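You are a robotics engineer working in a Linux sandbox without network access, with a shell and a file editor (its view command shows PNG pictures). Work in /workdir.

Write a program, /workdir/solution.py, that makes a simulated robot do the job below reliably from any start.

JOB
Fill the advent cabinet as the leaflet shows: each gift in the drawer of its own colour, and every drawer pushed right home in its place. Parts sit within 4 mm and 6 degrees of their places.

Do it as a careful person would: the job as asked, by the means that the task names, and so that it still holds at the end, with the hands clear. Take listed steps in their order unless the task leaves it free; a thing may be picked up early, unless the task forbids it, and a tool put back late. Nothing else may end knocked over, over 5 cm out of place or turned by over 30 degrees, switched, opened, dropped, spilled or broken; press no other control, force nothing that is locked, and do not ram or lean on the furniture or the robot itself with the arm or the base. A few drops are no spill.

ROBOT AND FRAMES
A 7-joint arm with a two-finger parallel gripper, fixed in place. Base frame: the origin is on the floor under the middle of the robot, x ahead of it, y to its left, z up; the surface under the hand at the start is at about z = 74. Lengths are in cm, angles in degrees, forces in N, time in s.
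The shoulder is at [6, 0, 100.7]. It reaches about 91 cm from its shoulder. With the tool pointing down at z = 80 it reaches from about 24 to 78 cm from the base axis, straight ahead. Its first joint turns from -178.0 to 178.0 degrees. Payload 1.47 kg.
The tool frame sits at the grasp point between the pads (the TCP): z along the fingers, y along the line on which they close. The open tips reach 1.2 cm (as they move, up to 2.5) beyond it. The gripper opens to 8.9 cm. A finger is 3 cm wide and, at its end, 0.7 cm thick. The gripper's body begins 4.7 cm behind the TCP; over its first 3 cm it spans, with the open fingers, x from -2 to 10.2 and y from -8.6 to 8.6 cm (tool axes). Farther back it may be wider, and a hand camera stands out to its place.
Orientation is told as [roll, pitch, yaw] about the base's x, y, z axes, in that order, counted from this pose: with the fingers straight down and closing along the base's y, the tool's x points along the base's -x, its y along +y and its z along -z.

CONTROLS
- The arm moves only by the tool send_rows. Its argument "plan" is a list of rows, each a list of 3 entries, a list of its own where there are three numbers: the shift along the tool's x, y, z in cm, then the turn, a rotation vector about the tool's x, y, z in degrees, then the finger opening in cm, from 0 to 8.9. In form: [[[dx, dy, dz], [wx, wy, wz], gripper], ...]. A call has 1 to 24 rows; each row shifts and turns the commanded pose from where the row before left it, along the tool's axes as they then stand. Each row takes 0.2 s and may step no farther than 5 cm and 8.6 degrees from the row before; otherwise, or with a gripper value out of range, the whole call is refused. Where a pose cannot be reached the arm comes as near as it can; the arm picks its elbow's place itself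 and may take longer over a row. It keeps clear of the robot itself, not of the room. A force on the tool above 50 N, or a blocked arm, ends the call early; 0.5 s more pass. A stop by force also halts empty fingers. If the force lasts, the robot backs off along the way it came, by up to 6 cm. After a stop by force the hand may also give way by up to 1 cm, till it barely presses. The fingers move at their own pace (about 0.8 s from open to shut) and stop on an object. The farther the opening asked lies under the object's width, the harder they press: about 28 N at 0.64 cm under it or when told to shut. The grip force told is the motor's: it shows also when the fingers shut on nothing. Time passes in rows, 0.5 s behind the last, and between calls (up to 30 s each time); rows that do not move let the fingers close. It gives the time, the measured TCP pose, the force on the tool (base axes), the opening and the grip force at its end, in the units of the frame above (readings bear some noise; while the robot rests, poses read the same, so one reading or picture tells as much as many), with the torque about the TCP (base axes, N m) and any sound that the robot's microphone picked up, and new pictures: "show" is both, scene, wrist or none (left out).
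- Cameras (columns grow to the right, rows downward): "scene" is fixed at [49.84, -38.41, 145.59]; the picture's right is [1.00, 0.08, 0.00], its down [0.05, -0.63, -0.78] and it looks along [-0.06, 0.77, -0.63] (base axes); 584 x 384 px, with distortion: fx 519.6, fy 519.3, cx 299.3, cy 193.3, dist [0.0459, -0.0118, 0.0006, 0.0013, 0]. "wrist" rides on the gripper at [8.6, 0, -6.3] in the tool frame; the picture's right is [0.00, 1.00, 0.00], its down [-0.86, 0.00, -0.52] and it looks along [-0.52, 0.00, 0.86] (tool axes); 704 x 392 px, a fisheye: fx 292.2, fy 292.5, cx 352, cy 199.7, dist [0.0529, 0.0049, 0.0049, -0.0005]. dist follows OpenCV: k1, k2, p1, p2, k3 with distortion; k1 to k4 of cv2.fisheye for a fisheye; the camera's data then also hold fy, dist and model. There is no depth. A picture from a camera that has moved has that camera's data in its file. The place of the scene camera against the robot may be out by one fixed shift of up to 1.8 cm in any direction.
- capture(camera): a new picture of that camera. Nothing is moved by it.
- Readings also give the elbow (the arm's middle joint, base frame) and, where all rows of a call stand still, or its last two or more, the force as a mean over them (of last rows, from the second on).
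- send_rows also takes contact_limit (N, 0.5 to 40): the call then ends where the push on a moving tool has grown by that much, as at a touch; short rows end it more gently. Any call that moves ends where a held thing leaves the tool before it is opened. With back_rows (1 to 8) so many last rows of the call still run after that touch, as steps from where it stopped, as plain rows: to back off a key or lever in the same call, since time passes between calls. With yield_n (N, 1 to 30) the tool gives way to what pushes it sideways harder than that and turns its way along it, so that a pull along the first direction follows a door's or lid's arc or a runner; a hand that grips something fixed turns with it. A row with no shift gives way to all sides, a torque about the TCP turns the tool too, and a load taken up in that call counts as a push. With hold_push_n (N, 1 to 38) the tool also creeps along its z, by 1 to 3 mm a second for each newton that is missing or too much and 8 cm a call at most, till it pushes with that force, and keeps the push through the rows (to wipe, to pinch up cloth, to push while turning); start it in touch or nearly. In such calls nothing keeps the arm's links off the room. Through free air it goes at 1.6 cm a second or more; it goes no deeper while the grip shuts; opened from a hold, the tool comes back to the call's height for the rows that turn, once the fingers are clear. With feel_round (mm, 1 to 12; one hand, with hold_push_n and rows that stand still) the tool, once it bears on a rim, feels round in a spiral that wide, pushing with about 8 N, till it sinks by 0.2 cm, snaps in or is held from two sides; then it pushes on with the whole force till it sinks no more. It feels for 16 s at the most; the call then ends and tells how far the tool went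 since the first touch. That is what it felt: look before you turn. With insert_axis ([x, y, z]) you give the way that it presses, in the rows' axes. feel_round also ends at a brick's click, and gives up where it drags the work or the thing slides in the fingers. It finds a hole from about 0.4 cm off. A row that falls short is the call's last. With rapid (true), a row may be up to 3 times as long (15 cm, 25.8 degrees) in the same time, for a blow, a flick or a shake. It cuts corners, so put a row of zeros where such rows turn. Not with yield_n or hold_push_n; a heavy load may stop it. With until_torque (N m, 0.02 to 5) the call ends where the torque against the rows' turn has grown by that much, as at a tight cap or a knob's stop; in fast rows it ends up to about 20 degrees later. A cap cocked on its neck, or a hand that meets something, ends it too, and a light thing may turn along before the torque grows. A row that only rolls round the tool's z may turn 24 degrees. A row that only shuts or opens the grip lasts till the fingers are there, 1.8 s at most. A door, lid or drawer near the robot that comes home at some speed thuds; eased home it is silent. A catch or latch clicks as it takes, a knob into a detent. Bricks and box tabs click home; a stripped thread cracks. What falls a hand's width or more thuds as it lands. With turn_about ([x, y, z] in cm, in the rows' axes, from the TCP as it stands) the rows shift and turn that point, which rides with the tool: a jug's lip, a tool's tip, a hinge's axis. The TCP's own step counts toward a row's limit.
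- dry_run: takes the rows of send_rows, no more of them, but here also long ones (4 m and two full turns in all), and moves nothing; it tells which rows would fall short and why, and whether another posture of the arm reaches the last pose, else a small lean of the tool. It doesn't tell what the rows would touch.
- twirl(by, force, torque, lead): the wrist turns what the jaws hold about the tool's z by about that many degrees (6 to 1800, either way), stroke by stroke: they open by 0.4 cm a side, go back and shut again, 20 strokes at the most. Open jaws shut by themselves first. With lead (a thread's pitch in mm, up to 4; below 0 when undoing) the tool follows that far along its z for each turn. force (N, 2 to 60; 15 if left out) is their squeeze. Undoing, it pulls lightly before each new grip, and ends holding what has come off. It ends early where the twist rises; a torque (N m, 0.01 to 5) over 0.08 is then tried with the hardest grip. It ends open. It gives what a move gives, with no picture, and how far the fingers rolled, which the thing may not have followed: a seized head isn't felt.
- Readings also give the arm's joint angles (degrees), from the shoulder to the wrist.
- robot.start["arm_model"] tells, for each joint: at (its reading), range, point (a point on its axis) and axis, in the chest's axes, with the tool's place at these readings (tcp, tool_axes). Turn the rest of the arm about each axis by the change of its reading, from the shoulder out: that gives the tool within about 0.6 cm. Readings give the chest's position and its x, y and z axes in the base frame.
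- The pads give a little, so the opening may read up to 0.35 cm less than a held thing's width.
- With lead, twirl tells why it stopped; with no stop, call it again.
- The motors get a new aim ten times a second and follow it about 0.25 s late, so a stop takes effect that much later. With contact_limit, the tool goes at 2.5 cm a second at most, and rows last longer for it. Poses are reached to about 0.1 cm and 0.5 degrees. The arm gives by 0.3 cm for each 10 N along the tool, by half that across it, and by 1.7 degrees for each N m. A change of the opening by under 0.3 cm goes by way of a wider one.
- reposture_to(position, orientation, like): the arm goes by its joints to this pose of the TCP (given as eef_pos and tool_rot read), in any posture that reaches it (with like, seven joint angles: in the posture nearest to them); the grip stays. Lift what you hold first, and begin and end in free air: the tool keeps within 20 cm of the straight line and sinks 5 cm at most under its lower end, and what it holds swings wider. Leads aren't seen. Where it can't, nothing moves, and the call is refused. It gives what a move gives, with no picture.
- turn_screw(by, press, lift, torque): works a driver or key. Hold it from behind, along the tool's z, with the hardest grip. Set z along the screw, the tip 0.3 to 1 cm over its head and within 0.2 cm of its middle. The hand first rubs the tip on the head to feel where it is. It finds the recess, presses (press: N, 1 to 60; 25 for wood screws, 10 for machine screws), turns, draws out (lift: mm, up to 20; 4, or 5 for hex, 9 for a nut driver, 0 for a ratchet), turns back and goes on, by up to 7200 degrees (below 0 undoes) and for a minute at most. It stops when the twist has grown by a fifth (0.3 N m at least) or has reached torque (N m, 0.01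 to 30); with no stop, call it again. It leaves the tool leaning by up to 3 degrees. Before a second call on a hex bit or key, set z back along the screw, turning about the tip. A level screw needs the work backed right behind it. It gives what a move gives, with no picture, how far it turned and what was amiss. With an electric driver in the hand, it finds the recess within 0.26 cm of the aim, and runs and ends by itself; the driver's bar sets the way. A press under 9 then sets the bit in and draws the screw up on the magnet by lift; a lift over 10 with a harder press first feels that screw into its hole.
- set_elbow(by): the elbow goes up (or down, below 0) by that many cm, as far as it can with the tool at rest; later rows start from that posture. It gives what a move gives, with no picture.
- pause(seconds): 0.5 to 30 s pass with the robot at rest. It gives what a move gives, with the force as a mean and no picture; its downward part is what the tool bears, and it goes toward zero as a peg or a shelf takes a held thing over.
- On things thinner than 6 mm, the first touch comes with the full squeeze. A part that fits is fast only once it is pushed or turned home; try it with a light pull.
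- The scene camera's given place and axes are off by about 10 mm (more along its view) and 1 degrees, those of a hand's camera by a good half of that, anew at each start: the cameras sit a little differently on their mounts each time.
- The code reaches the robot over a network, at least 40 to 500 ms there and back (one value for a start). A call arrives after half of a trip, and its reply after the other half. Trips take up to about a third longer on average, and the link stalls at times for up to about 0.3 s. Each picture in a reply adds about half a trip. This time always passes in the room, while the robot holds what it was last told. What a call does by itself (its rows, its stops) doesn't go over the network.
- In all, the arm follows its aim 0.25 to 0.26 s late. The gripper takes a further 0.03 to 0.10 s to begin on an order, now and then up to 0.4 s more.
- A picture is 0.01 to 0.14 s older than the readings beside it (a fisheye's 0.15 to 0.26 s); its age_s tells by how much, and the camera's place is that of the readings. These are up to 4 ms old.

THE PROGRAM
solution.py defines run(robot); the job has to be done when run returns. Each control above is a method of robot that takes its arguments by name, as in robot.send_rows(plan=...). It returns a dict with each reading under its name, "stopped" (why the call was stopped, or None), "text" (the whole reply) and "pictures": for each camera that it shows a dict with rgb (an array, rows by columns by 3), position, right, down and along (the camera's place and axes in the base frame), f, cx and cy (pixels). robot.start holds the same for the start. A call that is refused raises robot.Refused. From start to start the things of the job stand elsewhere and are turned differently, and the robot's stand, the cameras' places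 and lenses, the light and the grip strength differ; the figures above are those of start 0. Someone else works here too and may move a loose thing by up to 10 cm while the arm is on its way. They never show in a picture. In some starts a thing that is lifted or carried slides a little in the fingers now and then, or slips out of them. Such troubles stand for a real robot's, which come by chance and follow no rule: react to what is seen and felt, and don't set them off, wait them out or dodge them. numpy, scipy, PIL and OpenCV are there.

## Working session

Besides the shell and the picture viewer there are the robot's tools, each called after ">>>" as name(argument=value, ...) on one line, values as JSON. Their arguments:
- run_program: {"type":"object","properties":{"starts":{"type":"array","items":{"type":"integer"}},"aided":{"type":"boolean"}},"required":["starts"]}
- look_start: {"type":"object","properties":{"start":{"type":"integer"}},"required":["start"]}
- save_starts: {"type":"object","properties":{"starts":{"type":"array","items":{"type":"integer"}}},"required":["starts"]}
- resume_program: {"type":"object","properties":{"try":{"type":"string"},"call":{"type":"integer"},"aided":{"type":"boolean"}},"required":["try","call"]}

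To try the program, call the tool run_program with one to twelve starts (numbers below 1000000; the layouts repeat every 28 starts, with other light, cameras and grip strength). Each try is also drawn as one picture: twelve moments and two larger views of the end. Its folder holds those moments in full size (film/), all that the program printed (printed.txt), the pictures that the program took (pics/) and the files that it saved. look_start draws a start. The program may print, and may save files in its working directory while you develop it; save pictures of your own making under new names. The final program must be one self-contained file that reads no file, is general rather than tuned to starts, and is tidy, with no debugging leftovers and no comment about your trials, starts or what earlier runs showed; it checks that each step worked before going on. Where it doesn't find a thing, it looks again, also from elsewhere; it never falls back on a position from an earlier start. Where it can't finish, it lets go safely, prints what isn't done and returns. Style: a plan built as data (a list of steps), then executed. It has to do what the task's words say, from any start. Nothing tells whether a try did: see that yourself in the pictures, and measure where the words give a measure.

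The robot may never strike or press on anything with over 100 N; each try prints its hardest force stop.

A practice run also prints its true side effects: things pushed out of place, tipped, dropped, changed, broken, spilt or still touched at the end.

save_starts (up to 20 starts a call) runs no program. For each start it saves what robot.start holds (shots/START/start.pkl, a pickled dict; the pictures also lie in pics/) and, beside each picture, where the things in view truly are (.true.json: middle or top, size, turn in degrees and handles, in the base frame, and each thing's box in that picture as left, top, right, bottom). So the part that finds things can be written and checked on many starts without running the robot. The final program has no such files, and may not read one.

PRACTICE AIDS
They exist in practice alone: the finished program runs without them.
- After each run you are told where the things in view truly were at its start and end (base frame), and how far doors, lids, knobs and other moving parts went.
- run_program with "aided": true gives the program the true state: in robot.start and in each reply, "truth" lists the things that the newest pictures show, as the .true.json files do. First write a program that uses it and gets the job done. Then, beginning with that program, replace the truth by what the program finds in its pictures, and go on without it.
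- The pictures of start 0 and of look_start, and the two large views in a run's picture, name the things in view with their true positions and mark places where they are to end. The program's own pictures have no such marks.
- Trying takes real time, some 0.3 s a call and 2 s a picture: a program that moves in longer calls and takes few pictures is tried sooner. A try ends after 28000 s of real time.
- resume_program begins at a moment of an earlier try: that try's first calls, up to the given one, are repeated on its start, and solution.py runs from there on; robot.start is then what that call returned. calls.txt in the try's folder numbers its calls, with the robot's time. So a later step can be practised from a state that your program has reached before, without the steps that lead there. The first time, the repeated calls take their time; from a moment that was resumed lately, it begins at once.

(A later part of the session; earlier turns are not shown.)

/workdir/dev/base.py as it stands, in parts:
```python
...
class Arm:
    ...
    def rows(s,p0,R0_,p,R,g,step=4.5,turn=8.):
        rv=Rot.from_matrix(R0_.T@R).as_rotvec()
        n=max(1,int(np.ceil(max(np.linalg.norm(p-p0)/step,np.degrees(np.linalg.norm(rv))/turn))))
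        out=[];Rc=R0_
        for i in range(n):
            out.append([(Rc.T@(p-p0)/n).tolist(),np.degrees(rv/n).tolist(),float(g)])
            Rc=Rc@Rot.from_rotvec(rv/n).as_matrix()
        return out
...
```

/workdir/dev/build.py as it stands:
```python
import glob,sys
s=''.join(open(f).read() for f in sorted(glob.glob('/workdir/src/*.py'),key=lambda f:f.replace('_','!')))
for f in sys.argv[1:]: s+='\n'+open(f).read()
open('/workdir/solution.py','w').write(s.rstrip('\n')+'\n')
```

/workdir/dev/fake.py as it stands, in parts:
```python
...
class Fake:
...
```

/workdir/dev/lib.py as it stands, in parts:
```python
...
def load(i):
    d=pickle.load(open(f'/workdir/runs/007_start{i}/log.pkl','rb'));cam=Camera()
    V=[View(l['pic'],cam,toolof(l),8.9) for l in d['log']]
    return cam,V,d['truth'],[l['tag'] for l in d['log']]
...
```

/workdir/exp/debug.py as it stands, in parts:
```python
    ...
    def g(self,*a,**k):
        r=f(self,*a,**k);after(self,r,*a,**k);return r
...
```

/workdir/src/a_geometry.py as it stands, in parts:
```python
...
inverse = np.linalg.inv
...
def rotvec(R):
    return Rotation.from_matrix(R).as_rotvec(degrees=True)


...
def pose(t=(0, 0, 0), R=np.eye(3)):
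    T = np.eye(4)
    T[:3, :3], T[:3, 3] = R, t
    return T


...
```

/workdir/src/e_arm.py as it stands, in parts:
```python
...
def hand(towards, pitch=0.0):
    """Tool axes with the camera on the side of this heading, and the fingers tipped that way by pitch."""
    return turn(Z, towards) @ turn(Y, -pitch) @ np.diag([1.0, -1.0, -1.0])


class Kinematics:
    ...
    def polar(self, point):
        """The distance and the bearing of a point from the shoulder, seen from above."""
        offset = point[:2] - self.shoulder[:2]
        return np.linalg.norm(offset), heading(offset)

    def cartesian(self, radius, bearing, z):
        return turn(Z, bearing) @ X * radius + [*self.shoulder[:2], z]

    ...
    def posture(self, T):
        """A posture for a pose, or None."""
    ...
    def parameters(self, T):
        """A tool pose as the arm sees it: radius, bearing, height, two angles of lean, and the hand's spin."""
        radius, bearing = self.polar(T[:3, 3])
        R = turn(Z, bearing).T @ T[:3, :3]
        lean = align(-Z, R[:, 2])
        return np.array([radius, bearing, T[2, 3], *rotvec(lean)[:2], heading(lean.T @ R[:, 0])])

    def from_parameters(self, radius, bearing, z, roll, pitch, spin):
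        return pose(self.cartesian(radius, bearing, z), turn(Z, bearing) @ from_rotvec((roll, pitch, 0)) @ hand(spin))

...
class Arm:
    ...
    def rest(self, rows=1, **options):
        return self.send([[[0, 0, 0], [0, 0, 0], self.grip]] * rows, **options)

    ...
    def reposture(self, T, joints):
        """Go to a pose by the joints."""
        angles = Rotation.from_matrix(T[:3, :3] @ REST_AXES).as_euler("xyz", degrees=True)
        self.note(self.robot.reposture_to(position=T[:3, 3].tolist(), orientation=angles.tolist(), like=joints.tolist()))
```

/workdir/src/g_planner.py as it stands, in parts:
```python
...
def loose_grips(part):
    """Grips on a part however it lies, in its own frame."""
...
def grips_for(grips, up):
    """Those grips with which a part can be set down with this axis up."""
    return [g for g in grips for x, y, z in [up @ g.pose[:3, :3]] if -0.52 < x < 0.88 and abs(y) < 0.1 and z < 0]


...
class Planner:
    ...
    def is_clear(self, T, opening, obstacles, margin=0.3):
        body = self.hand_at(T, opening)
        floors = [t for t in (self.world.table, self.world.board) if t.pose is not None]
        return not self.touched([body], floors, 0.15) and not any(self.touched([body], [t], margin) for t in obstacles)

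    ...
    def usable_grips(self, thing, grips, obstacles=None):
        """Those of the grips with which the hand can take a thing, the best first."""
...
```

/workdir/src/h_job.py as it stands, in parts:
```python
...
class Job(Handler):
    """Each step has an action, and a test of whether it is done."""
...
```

```bash
cd /workdir/dev && export OMP_NUM_THREADS=1 OPENBLAS_NUM_THREADS=1 && cat > t12.py <<'E'
from fake import *
for i,n in ((1,'red'),(6,'orange'),(9,'orange')):
    S=pickle.load(open(f'state{i}.pkl','rb'));j=Job(Fake(i))
    for t in j.world.things:t.pose=S[t.name]
    P=j.planner;g=j.world.gifts[n];K=j.kinematics
    print(i,n,g.pose[2,:3],K.polar(g.place))
    for gr in list(P.usable_grips(g,loose_grips(g)))[:3]: print('  ',K.parameters(g.pose@gr.pose).round(),gr.pose[2,:3],K.posture(g.pose@gr.pose).round())
    out=[]
    for gr in grips_for(loose_grips(g),Z)[::2]:
        T=g.pose@gr.pose;K.high[3]=175;q=K.posture(T);K.high[3]=161
        if abs(K.parameters(T)[5])<150 and K.parameters(T)[4]>-15: out.append((K.parameters(T)[3:].round(),q is not None and q[3].round(),P.is_clear(T,gr.opening,[]),P.is_clear(T,gr.width,[])))
    for o in out[:7]: print('    ',*o)
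print([K.posture(pose(K.cartesian(r,30,z),hand(30))) is not None and K.posture(pose(K.cartesian(r,30,z),hand(30)))[3].round() for r in (22,26,30) for z in (78,85)])
E
python t12.py | head -50
```

```text
1 red [ 0.47 -0.02  0.88] (np.float64(28.93314389461637), np.float64(-17.653404066028354))
   [ 29. -17.  78. -20.   1.  43.] [-0.64  0.   -0.77] [ -7.  -6.   0. 161. -35.  35.  -2.]
   [ 29. -19.  78.  15.  13.  -6.] [-0.64  0.   -0.77] [-26.   0.   0. 152.  19.  45. -17.]
   [ 29. -16.  78. -30.  13.  41.] [-0.82  0.   -0.58] [ -0.   5.  -0. 148. -31.  53.   0.]
     [ 0.  0. 19.] 166.0 True True
     [  5. -14.  19.] False True True
     [ 0.  0. 19.] 165.0 True True
     [ -10.  -10. -135.] False True True
     [ -20.    1. -137.] False True True
     [ -30.   13. -139.] False True True
     [ -10.  -10. -135.] False True True
6 orange [0.34 0.18 0.92] (np.float64(29.549502916189784), np.float64(50.88564719244934))
   [ 29.  50.  78.  17.   6. -35.] [-0.58  0.   -0.81] [ 42.  -3.   0. 157.  26.  38.   4.]
   [ 30.  50.  78.  25.  19. -33.] [-0.77  0.   -0.64] [ 37.   8.   0. 144.  24.  56.   2.]
   [ 29.  52.  78. -35.   7.  42.] [-0.66  0.   -0.76] [ 72.   5.  -0. 150. -39.  52.   9.]
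     [-13. -15.  48.] 170.0 True True
     [-25.  -4.  45.] 162.0 True True
     [-13. -15.  48.] 172.0 True True
     [ -13.  -15. -132.] False True True
     [ -25.   -4. -135.] False True True
     [ -35.    7. -138.] False True True
     [ -13.  -15. -132.] False True True
9 orange [ 0.22 -0.4   0.89] (np.float64(29.897565704300288), np.float64(52.39134277003875))
   [ 30.  51.  78.  19.   6. -31.] [-0.63  0.   -0.77] [ 42.  -2.   0. 156.  28.  39.  -2.]
   [ 30.  51.  78.  26.  19. -29.] [-0.81  0.   -0.58] [ 38.   9.   0. 143.  24.  57.  -3.]
   [ 30.  51.  78.  19.   6. -31.] [-0.63  0.   -0.77] [ 42.  -2.   0. 156.  28.  39.  -2.]
     [ 11.  -7. 147.] False True False
     [ 19.   6. 149.] False True True
     [ 11.  -7. 148.] False True True
     [ 11.  -7. -33.] 168.0 True False
     [ 11.  -7. -32.] 168.0 True True
     [ -27.   -7. -134.] False True True
     [ -37.    4. -137.] False False True
[False, False, False, False, False, np.float64(160.0)]
```

```bash
cd /workdir && cat > exp/e2.py <<'E'
import pickle
def run(robot):
    j=Job(robot);K=j.kinematics;arm=j.arm;rng=np.random.default_rng(0);out=[]
    K.high[3]=181;K.low[3]=0;K.low[5]=-60
    for r0,n,lo,hi in ((42,330,26,50),(62,70,66,86)):
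        T=pose(K.cartesian(r0,45,103),hand(45));arm.reposture(T,K.posture(T));arm.rest()
        while n:
            lean=rng.uniform(0,50);d=rng.uniform(-180,180) if rng.random()<.4 else rng.uniform(-150,-30)
            p=[rng.uniform(lo,hi),45,rng.choice([78,82,86]),lean*np.cos(np.radians(d)),lean*np.sin(np.radians(d)),rng.uniform(-165,165) if rng.random()<.5 else rng.uniform(-50,50)]
            G=K.from_parameters(*p);q=K.posture(G)
            if q is None or 50<q[3]<148: continue
            n-=1;a=K.parameters(arm.pose);now=arm.pose;rows=[]
            for k in range(1,21):
                P=K.from_parameters(*(a+(np.array(p)-a)*k/20));s=inverse(now)@P;rows.append([s[:3,3].tolist(),rotvec(s[:3,:3]).tolist(),4]);now=P
            out.append((p,q,robot.dry_run(plan=rows)['text']))
    pickle.dump(out,open('dry.pkl','wb'))
E
python dev/build.py exp/e2.py
```

```text
(no output)
```

>>> run_program(starts=[2], aided=true)

```text
start 2: the program ran to its end; ended at 151 s after 404 calls; force stops 0; side effects: none; picture: runs/010_start2/film.png
truly, at the start (base frame, cm): advent cabinet middle [40.6, 50.5, 83.5], turned -45.0 degrees; red drawer middle [24.5, 59.1, 76.7], turned -45.0 degrees; red ribbon reel middle [21.1, 41.4, 75.8], turned 29.0 degrees; green drawer middle [38.7, 25.9, 76.7], turned 127.0 degrees; green ink cube middle [51.3, 52.2, 74.9], turned -145.0 degrees; yellow drawer middle [61.1, 25.7, 76.5], turned 91.0 degrees; yellow glitter pot middle [30.3, 44.5, 75.9], turned 72.0 degrees; blue drawer middle [7.5, 55.9, 76.7], turned 80.0 degrees; blue tiny parcel middle [35.1, 32.5, 75.8], turned -160.0 degrees; pink drawer middle [44.1, 17.9, 76.7], turned 179.0 degrees; pink ink cube middle [15.0, 39.1, 75.3], turned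 46.0 degrees; teal drawer middle [18.3, 65.3, 76.7], turned -45.0 degrees; teal glitter pot middle [15.5, 71.1, 75.0], turned 5.0 degrees; orange drawer middle [18.2, 49.1, 76.7], turned 56.0 degrees; orange tiny parcel middle [39.7, 34.6, 75.8], turned 50.0 degrees; purple drawer middle [54.1, 35.7, 76.7], turned 134.0 degrees
truly, at the end (base frame, cm): advent cabinet middle [40.6, 50.5, 83.5], turned -45.0 degrees; red drawer middle [24.5, 59.1, 76.7], turned -45.0 degrees; red ribbon reel middle [21.1, 41.4, 75.8], turned 29.0 degrees; green drawer middle [38.7, 25.9, 76.7], turned 127.0 degrees; green ink cube middle [51.3, 52.2, 74.9], turned -145.0 degrees; yellow drawer middle [61.1, 25.7, 76.5], turned 91.0 degrees; yellow glitter pot middle [30.3, 44.5, 75.9], turned 72.0 degrees; blue drawer middle [7.5, 55.9, 76.7], turned 80.0 degrees; blue tiny parcel middle [35.1, 32.5, 75.8], turned -160.0 degrees; pink drawer middle [44.1, 17.9, 76.7], turned 179.0 degrees; pink ink cube middle [15.0, 39.1, 75.3], turned 46.0 degrees; teal drawer middle [18.3, 65.3, 76.7], turned -45.0 degrees; teal glitter pot middle [15.5, 71.1, 75.0], turned 5.0 degrees; orange drawer middle [18.2, 49.1, 76.7], turned 56.0 degrees; orange tiny parcel middle [39.7, 34.6, 75.8], turned 50.0 degrees; purple drawer middle [54.1, 35.7, 76.7], turned 134.0 degrees
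```

```bash
cd /workdir; ls; wc -l src/*; ls runs
```

```text
dev
exp
pics
runs
shots
solution.py
src
start0
  172 src/a_geometry.py
   31 src/b2_hand.py
  155 src/b_kit.py
  306 src/c_vision.py
  147 src/d_search.py
  160 src/e_arm.py
  107 src/f_world.py
  303 src/g_planner.py
  499 src/h_job.py
 1880 total
002_start1
004_start2
005_start2
006_start2
007_start0
007_start1
007_start10
007_start11
007_start12
007_start3
007_start4
007_start5
007_start6
007_start7
007_start8
007_start9
008_start2
009_start2
010_start2
```

```bash
cd /workdir; cat src/a_geometry.py src/b_kit.py src/b2_hand.py
```

```text
"""Fill the advent cabinet: each gift into the drawer of its colour, each drawer home in its cell.

Lengths are in cm and angles in degrees. Poses are 4 x 4 matrices in the base frame.
"""
import itertools
from collections import Counter, namedtuple
from functools import lru_cache

import cv2
import numpy as np
from scipy.spatial import ConvexHull
from scipy.spatial.transform import Rotation

# ---------------------------------------------------------------- poses

X, Y, Z = np.eye(3)
inverse = np.linalg.inv


def unit(v):
    return v / (np.linalg.norm(v, axis=-1, keepdims=True) + 1e-12)


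def turn(axis, angle):
    """The rotation matrix about a unit axis."""
    x, y, z = axis
    k = np.array([[0, -z, y], [z, 0, -x], [-y, x, 0]])
    a = np.radians(angle)
    return np.eye(3) + np.sin(a) * k + (1 - np.cos(a)) * k @ k


def rotvec(R):
    return Rotation.from_matrix(R).as_rotvec(degrees=True)


def from_rotvec(w):
    return turn(unit(np.asarray(w, float)), np.linalg.norm(w))


def align(a, b):
    """The least rotation that takes the unit vector a to b."""
    axis = np.cross(a, b)
    return turn(unit(axis if axis.any() else np.cross(a, (1, 2, 0))), angle_between(a, b))


def angle_between(a, b):
    return np.degrees(np.arccos(np.clip(a @ b, -1, 1)))


def heading(v):
    return np.degrees(np.arctan2(v[1], v[0]))


def wrap(angle):
    return (angle + 180) % 360 - 180


def pose(t=(0, 0, 0), R=np.eye(3)):
    T = np.eye(4)
    T[:3, :3], T[:3, 3] = R, t
    return T


def apply(T, points):
    return np.asarray(points, float) @ T[:3, :3].T + T[:3, 3]


def shifted(T, by):
    return pose(T[:3, 3] + by, T[:3, :3])


def apart(A, B):
    """The distance and the angle between two poses."""
    return np.linalg.norm(A[:3, 3] - B[:3, 3]), np.linalg.norm(rotvec(A[:3, :3].T @ B[:3, :3]))


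# ---------------------------------------------------------------- shapes

PAINT = "paint"


class Solid:
    """A convex body. Its finish is PAINT where it has the colour of the part that it belongs to."""

    def __init__(self, corners, finish=None):
        self.corners, self.finish, self.painted = np.array(corners, float), finish, finish == PAINT
        planes = ConvexHull(self.corners).equations
        self.planes = planes[np.unique(planes.round(4) + 0.0, axis=0, return_index=True)[1]]

    def distance(self, points):
        """At most the distance of points from the body; below zero inside."""
        return (points @ self.planes[:, :3].T + self.planes[:, 3]).max(-1)

    def entry(self, origin, points):
        """The fraction of the way from origin to each point at which the ray enters; inf if never."""
        slope = (points - origin) @ self.planes[:, :3].T + 1e-12
        at = -(self.planes[:, :3] @ origin + self.planes[:, 3]) / slope
        enter = np.where(slope < 0, at, -np.inf).max(1)
        leave = np.where(slope > 0, at, np.inf).min(1)
        return np.where((enter < leave) & (leave > 0), enter, np.inf)

    def edges(self, spacing):
        """Points along the edges, as rows of: place, direction, the normals of the two faces."""
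        on = np.abs(self.corners @ self.planes[:, :3].T + self.planes[:, 3]) < 1e-4
        rows = []
        for i, j in itertools.combinations(range(len(self.planes)), 2):
            ends = self.corners[on[:, i] & on[:, j]]
            if len(ends) == 2:
                along = ends[1] - ends[0]
                n = max(1, round(np.linalg.norm(along) / spacing))
                rows += [[ends[0] + along * (k + 0.5) / n, unit(along), self.planes[i, :3], self.planes[j, :3]]
                         for k in range(n)]
        return np.array(rows)


def box(x, y, z, finish=None):
    return Solid(list(itertools.product(x, y, z)), finish)


def cylinder(diameter, span, finish=None, axis=Z, centre=(0, 0, 0)):
    ring = [turn(Z, a) @ X * diameter * 0.505 for a in np.arange(0, 360, 22.5)]
    return Solid([align(Z, axis) @ (p + Z * h) + centre for p in ring for h in span], finish)


class Shape:
    """Solids joined into one body, with points on those edges that can show in a picture.

    Edges within the solid called recess border on hollows, which look darker than their frame.
    """

    def __init__(self, solids, spacing, recess=None):
        self.solids = solids
        self.painted = any(s.painted for s in solids)
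        self.corners = np.vstack([s.corners for s in solids])
        self.painted_corners = np.array([c for s in solids if s.painted for c in s.corners])
        self.planes = np.vstack([s.planes for s in solids])
        self.firsts = np.cumsum([0] + [len(s.planes) for s in solids[:-1]])
        self.hull = Solid(self.corners)
        self.outline = np.vstack([self.corners, self.hull.edges(2.0)[:, 0]])
        self.low, self.high = self.corners.min(0), self.corners.max(0)
        self.radius = np.linalg.norm(self.corners, axis=1).max()
        edges, painted = [], []
        for solid in solids:
            e = solid.edges(spacing)
            buried = np.zeros(len(e), bool)
            for side in (e[:, 2] - e[:, 3], e[:, 3] - e[:, 2]):
                buried |= self.distance(e[:, 0] + 0.02 * unit(side)) < 0
            edges.append(e[~buried])
            painted += [solid.painted] * (~buried).sum()
        self.edges, self.edge_painted = np.vstack(edges), np.array(painted)
        self.points = np.vstack([self.corners, self.edges[:, 0]])
        self.edge_recessed = recess.distance(self.edges[:, 0]) < 0 if recess else np.zeros(len(painted), bool)

    def distance(self, points):
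        heights = points @ self.planes[:, :3].T + self.planes[:, 3]
        return np.maximum.reduceat(heights, self.firsts, axis=1).min(1)

    def entries(self, origin, points):
        return np.array([s.entry(origin, points) for s in self.solids])


def is_near(first, second, margin):
    """Whether two things cut into each other or leave less than about this gap."""
    if np.linalg.norm(first.place - second.place) < first.shape.radius + second.shape.radius + margin:
        for a, b in ((first, second), (second, first)):
            points = apply(inverse(a.pose) @ b.pose, b.shape.points)
            points = points[((points > a.shape.low - margin) & (points < a.shape.high + margin)).all(1)]
            if len(points) and a.shape.distance(points).min() < margin:
                return True
    return False


# ---------------------------------------------------------------- the kit and its surroundings

TABLE_Z = 74.0
BOARD_SIZE = (62.0, 30.0, 0.9)
BOARD_Z = TABLE_Z + BOARD_SIZE[2]

# A drawer's origin is the middle of its box; its knob points along -y.
DRAWER_SIZE = np.array([4.8, 5.6, 3.6])
DRAWER_WALL = 0.3
KNOB_LENGTH, KNOB_DIAMETER, KNOB_Z = 1.8, 1.3, -0.7

# The cabinet's origin is under the middle of its front; y points into the cells.
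CELL_PITCH = (5.34, 4.25)
PANEL, OUTER_PANEL = 0.3, 0.4
PLINTH = (23.4, 7.9, 3.0)
PLINTH_LIP = 0.15
LOW_FLOOR = 3.55
BODY_HALF_WIDTH = 2 * CELL_PITCH[0] - PANEL / 2 + OUTER_PANEL
BODY_TOP, BODY_DEPTH = 11.9, 6.1
HOME_DEPTH = 0.15
GABLE_THICKNESS, EAVES, GABLE_TOP = 0.4, 12.65, 17.1


def both(half):
    return -half, half


def drawer_shape():
    w, d, h = DRAWER_SIZE / 2
    t = DRAWER_WALL
    wall = [(w - t, -d), (w, -d), (w, d - 0.4), (w - 0.11, d), (w - t, d)]
    sides = [Solid([(side * x, y, z) for x, y in wall for z in both(h)], PAINT) for side in (-1, 1)]
    return Shape(sides + [box(both(w), (-d, t - d), both(h), PAINT),
                          box(both(w - 0.11), (d - t, d), (-h, h - 0.25), PAINT),
                          box(both(w - t), both(d), (-h, t - h), PAINT),
                          cylinder(0.8, (d, d + 0.6), "wood", -Y, Z * KNOB_Z),
                          cylinder(KNOB_DIAMETER, (d + 0.6, d + KNOB_LENGTH), "wood", -Y, Z * KNOB_Z)], 0.61)


def cabinet_shape():
    w, deep, high = BODY_HALF_WIDTH, (0, BODY_DEPTH), (PLINTH[2], BODY_TOP)
    shelf = LOW_FLOOR + CELL_PITCH[1]
    uprights = [(-w, OUTER_PANEL - w), (w - OUTER_PANEL, w)] + [np.add(both(PANEL / 2), i * CELL_PITCH[0])
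                                                                for i in (-1, 0, 1)]
    shelves = [(PLINTH[2] - 0.01, LOW_FLOOR), (shelf - PANEL, shelf), (BODY_TOP - PANEL, BODY_TOP)]
    gable = [(-w, BODY_TOP), (w, BODY_TOP), (-w, EAVES), (w, EAVES), (0, GABLE_TOP)]
    solids = [box(both(PLINTH[0] / 2), (-PLINTH_LIP, PLINTH[1] - PLINTH_LIP), (0, PLINTH[2])),
              box(both(w), (BODY_DEPTH - OUTER_PANEL, BODY_DEPTH), high),
              Solid([(x, y, z) for x, z in gable for y in (BODY_DEPTH - GABLE_THICKNESS, BODY_DEPTH)])]
    solids += [box(x, deep, high) for x in uprights] + [box(both(w), deep, z) for z in shelves]
    return Shape(solids, 1.03, box(both(w - 0.2), (-0.05, 1), (LOW_FLOOR - 0.1, BODY_TOP - 0.15)))


DRAWER = drawer_shape()
CABINET = cabinet_shape()
TABLE = Shape([box(both(200), both(200), (-10, 0))], 400)
BOARD = Shape([box(both(BOARD_SIZE[0] / 2), both(BOARD_SIZE[1] / 2), (0, BOARD_SIZE[2]))], 2.0)
LEAFLET = Shape([Solid([(x, y + t, z) for x in both(21) for y, z in ((0, 0.3), (14.8, 25.9)) for t in (0, 0.3)])], 2.0)
REEL = Shape([cylinder(2.6, (0.7, 0.9), PAINT), cylinder(2.2, both(0.7), PAINT), cylinder(2.6, (-0.9, -0.7), PAINT)], 0.4)
POT = Shape([cylinder(2.5, (-0.4, 1.0), PAINT), cylinder(2.4, (-1.0, -0.4), "white")], 0.4)
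CUBE = Shape([box(both(1.2), both(1.2), (-0.3, 0.9), PAINT), box(both(1.15), both(1.15), (-0.9, -0.3), "black")], 0.35)
PARCEL = Shape([box(both(1.25), both(1.1), both(0.9), PAINT), box(both(1.26), both(0.22), both(0.91), "white"),
                box(both(0.22), both(1.11), both(0.91), "white")], 0.35)

# The leaflet's steps in their order: colour, gift, column from the left, row from the bottom.
LEAFLET_STEPS = [("red", REEL, 0, 1), ("green", CUBE, 1, 1), ("yellow", POT, 2, 1), ("blue", PARCEL, 3, 1),
                 ("pink", CUBE, 0, 0), ("teal", POT, 1, 0), ("orange", PARCEL, 2, 0), ("purple", REEL, 3, 0)]

# Each colour's region of (hue, saturation in per cent), after white balance.
PAINTS = {"red": [(-9, 105), (12, 105), (12.5, 55), (14, 36), (5, 38), (-2, 56)],
          "orange": [(12, 105), (29, 105), (29, 55), (25, 42), (14, 40), (12.5, 55)],
          "yellow": [(38, 105), (72, 105), (72, 45), (48, 45), (42, 55), (38, 68)],
          "green": [(76, 105), (138, 105), (138, 24), (76, 28)],
          "teal": [(144, 105), (197, 105), (197, 24), (144, 24)],
          "blue": [(203, 105), (246, 105), (246, 22), (203, 22)],
          "purple": [(250, 105), (315, 105), (315, 17), (250, 17)],
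          "pink": [(-35, 80), (-6, 80), (-2, 56), (5, 38), (7, 15), (-35, 15)],
          "wood": [(28, 80), (38, 68), (42, 55), (48, 45), (48, 18), (22, 18), (29, 55)]}
# Overexposure pales colours and shifts their hues.
GLARING_PAINTS = {**PAINTS,
                  "orange": [(12, 105), (37, 105), (36, 50), (33, 36), (14, 36)],
                  "yellow": [(39, 105), (74, 105), (74, 33), (62, 34), (52, 41), (44, 50), (39, 62)],
                  "purple": [(250, 105), (312, 105), (308, 14), (250, 14)],
                  "pink": [(-48, 80), (-6, 80), (-2, 56), (5, 38), (7, 10), (-52, 8)],
                  "wood": [(36, 50), (44, 50), (52, 41), (62, 34), (70, 14), (30, 14)]}

# The ways a part can lie: which of its axes is up, and the turn after which it looks the same again.
RESTS = {DRAWER: [(Z, 180), (X, 180), (-Y, 180)],
         REEL: [(Z, 1), (Y, 180)],
         POT: [(Z, 1), (Y, 360), (-Z, 1)],
         CUBE: [(Z, 90), (Y, 360), (-Z, 90)],
         PARCEL: [(Z, 180), (Y, 180), (X, 180)]}


class Thing:
    """A shape at a pose. While it has a holder (a drawer, the cabinet or the hand), it moves along with that."""

    def __init__(self, name, shape, colour=None, T=None):
        self.name, self.shape, self.colour = name, shape, colour
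        self.holder, self.offset, self.lost_at = None, T, None

    @property
    def pose(self):
        if self.holder is None:
            return self.offset
        return None if self.holder.pose is None else self.holder.pose @ self.offset

    @pose.setter
    def pose(self, T):
        self.offset = T if self.holder is None else inverse(self.holder.pose) @ T

    @property
    def place(self):
        return self.pose[:3, 3]

    @property
    def tilt(self):
        return angle_between(self.pose[:3, 2], Z)

    @property
    def bottom(self):
        return apply(self.pose, self.shape.corners)[:, 2].min()

    @property
    def is_packed(self):
        return getattr(self.holder, "shape", None) is DRAWER

    def at(self, T, holder=None):
        """A copy at another pose."""
        copy = Thing(self.name, self.shape, self.colour)
        copy.put(T, holder)
        return copy

    def put(self, T, holder=None):
        self.holder = holder
        self.pose = T

    def lose(self):
        """Mark the thing as missing."""
        if self.pose is not None:
            self.lost_at = self.place
        self.put(None)


def standing(shape, place, R, floor):
    """The pose in which a shape, turned by R, stands on a floor."""
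    return pose((*place[:2], floor - (shape.corners @ R[2]).min()), R)


def cell(column, row):
    """The pose of a drawer that is home, in the cabinet's frame."""
    return pose(((column - 1.5) * CELL_PITCH[0], DRAWER_SIZE[1] / 2 + HOME_DEPTH,
                 LOW_FLOOR + row * CELL_PITCH[1] + DRAWER_SIZE[2] / 2))


# ---------------------------------------------------------------- the hand's shape

WIDE_OPEN = 8.9
FINGER_HALF_WIDTH, TIP_LENGTH = 1.5, 0.75
CAMERA_PLACE = np.array([8.6, 0, -6.3])
CAMERA_AXIS = np.array([-0.517, 0, 0.856])


def tip_reach(opening):
    """How far the fingertips stand beyond the TCP: they swing on 5.5 cm links."""
    return np.sqrt(5.5 ** 2 - (opening / 2 - 0.9) ** 2) - 3.0


def finger_solids(opening):
    tip, pad, w = tip_reach(opening), opening / 2, FINGER_HALF_WIDTH
    end = [(0, 0), (0.7, 0), (0.7, TIP_LENGTH), (0, TIP_LENGTH)]
    blade = [(0, TIP_LENGTH), (1.5, TIP_LENGTH), (1.5, 4.2), (0, 4.2)]
    knuckle = [(0, 4.2), (1.6, 3.9), (3.4, 5.4), (3.4, 7.5), (0, 7.5)]
    return [Solid([(x, side * (pad + y), tip - z) for x in both(w) for y, z in outline])
            for side in (-1, 1) for outline in (end, blade, knuckle)]


@lru_cache(None)
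def hand_shape(opening):
    """The fingers, the gripper's body with its connector, the camera on its strut, and the wrist."""
    strut = [(x, y, z) for y in both(2.0) for x, z in ((6.8, -4.6), (10.3, -4.6), (10.3, -9), (6, -17), (3, -17))]
    body = [box(both(2.2), both(6), (-7.8, -4.7)), box(both(3.9), both(6.2), (-17, -7.7)),
            box((-6.8, -3.8), both(2.5), (-15.5, -9.5)), Solid(strut), box(both(5), both(5.5), (-30, -16.9))]
    return Shape(finger_solids(opening) + body, 1.1)
```

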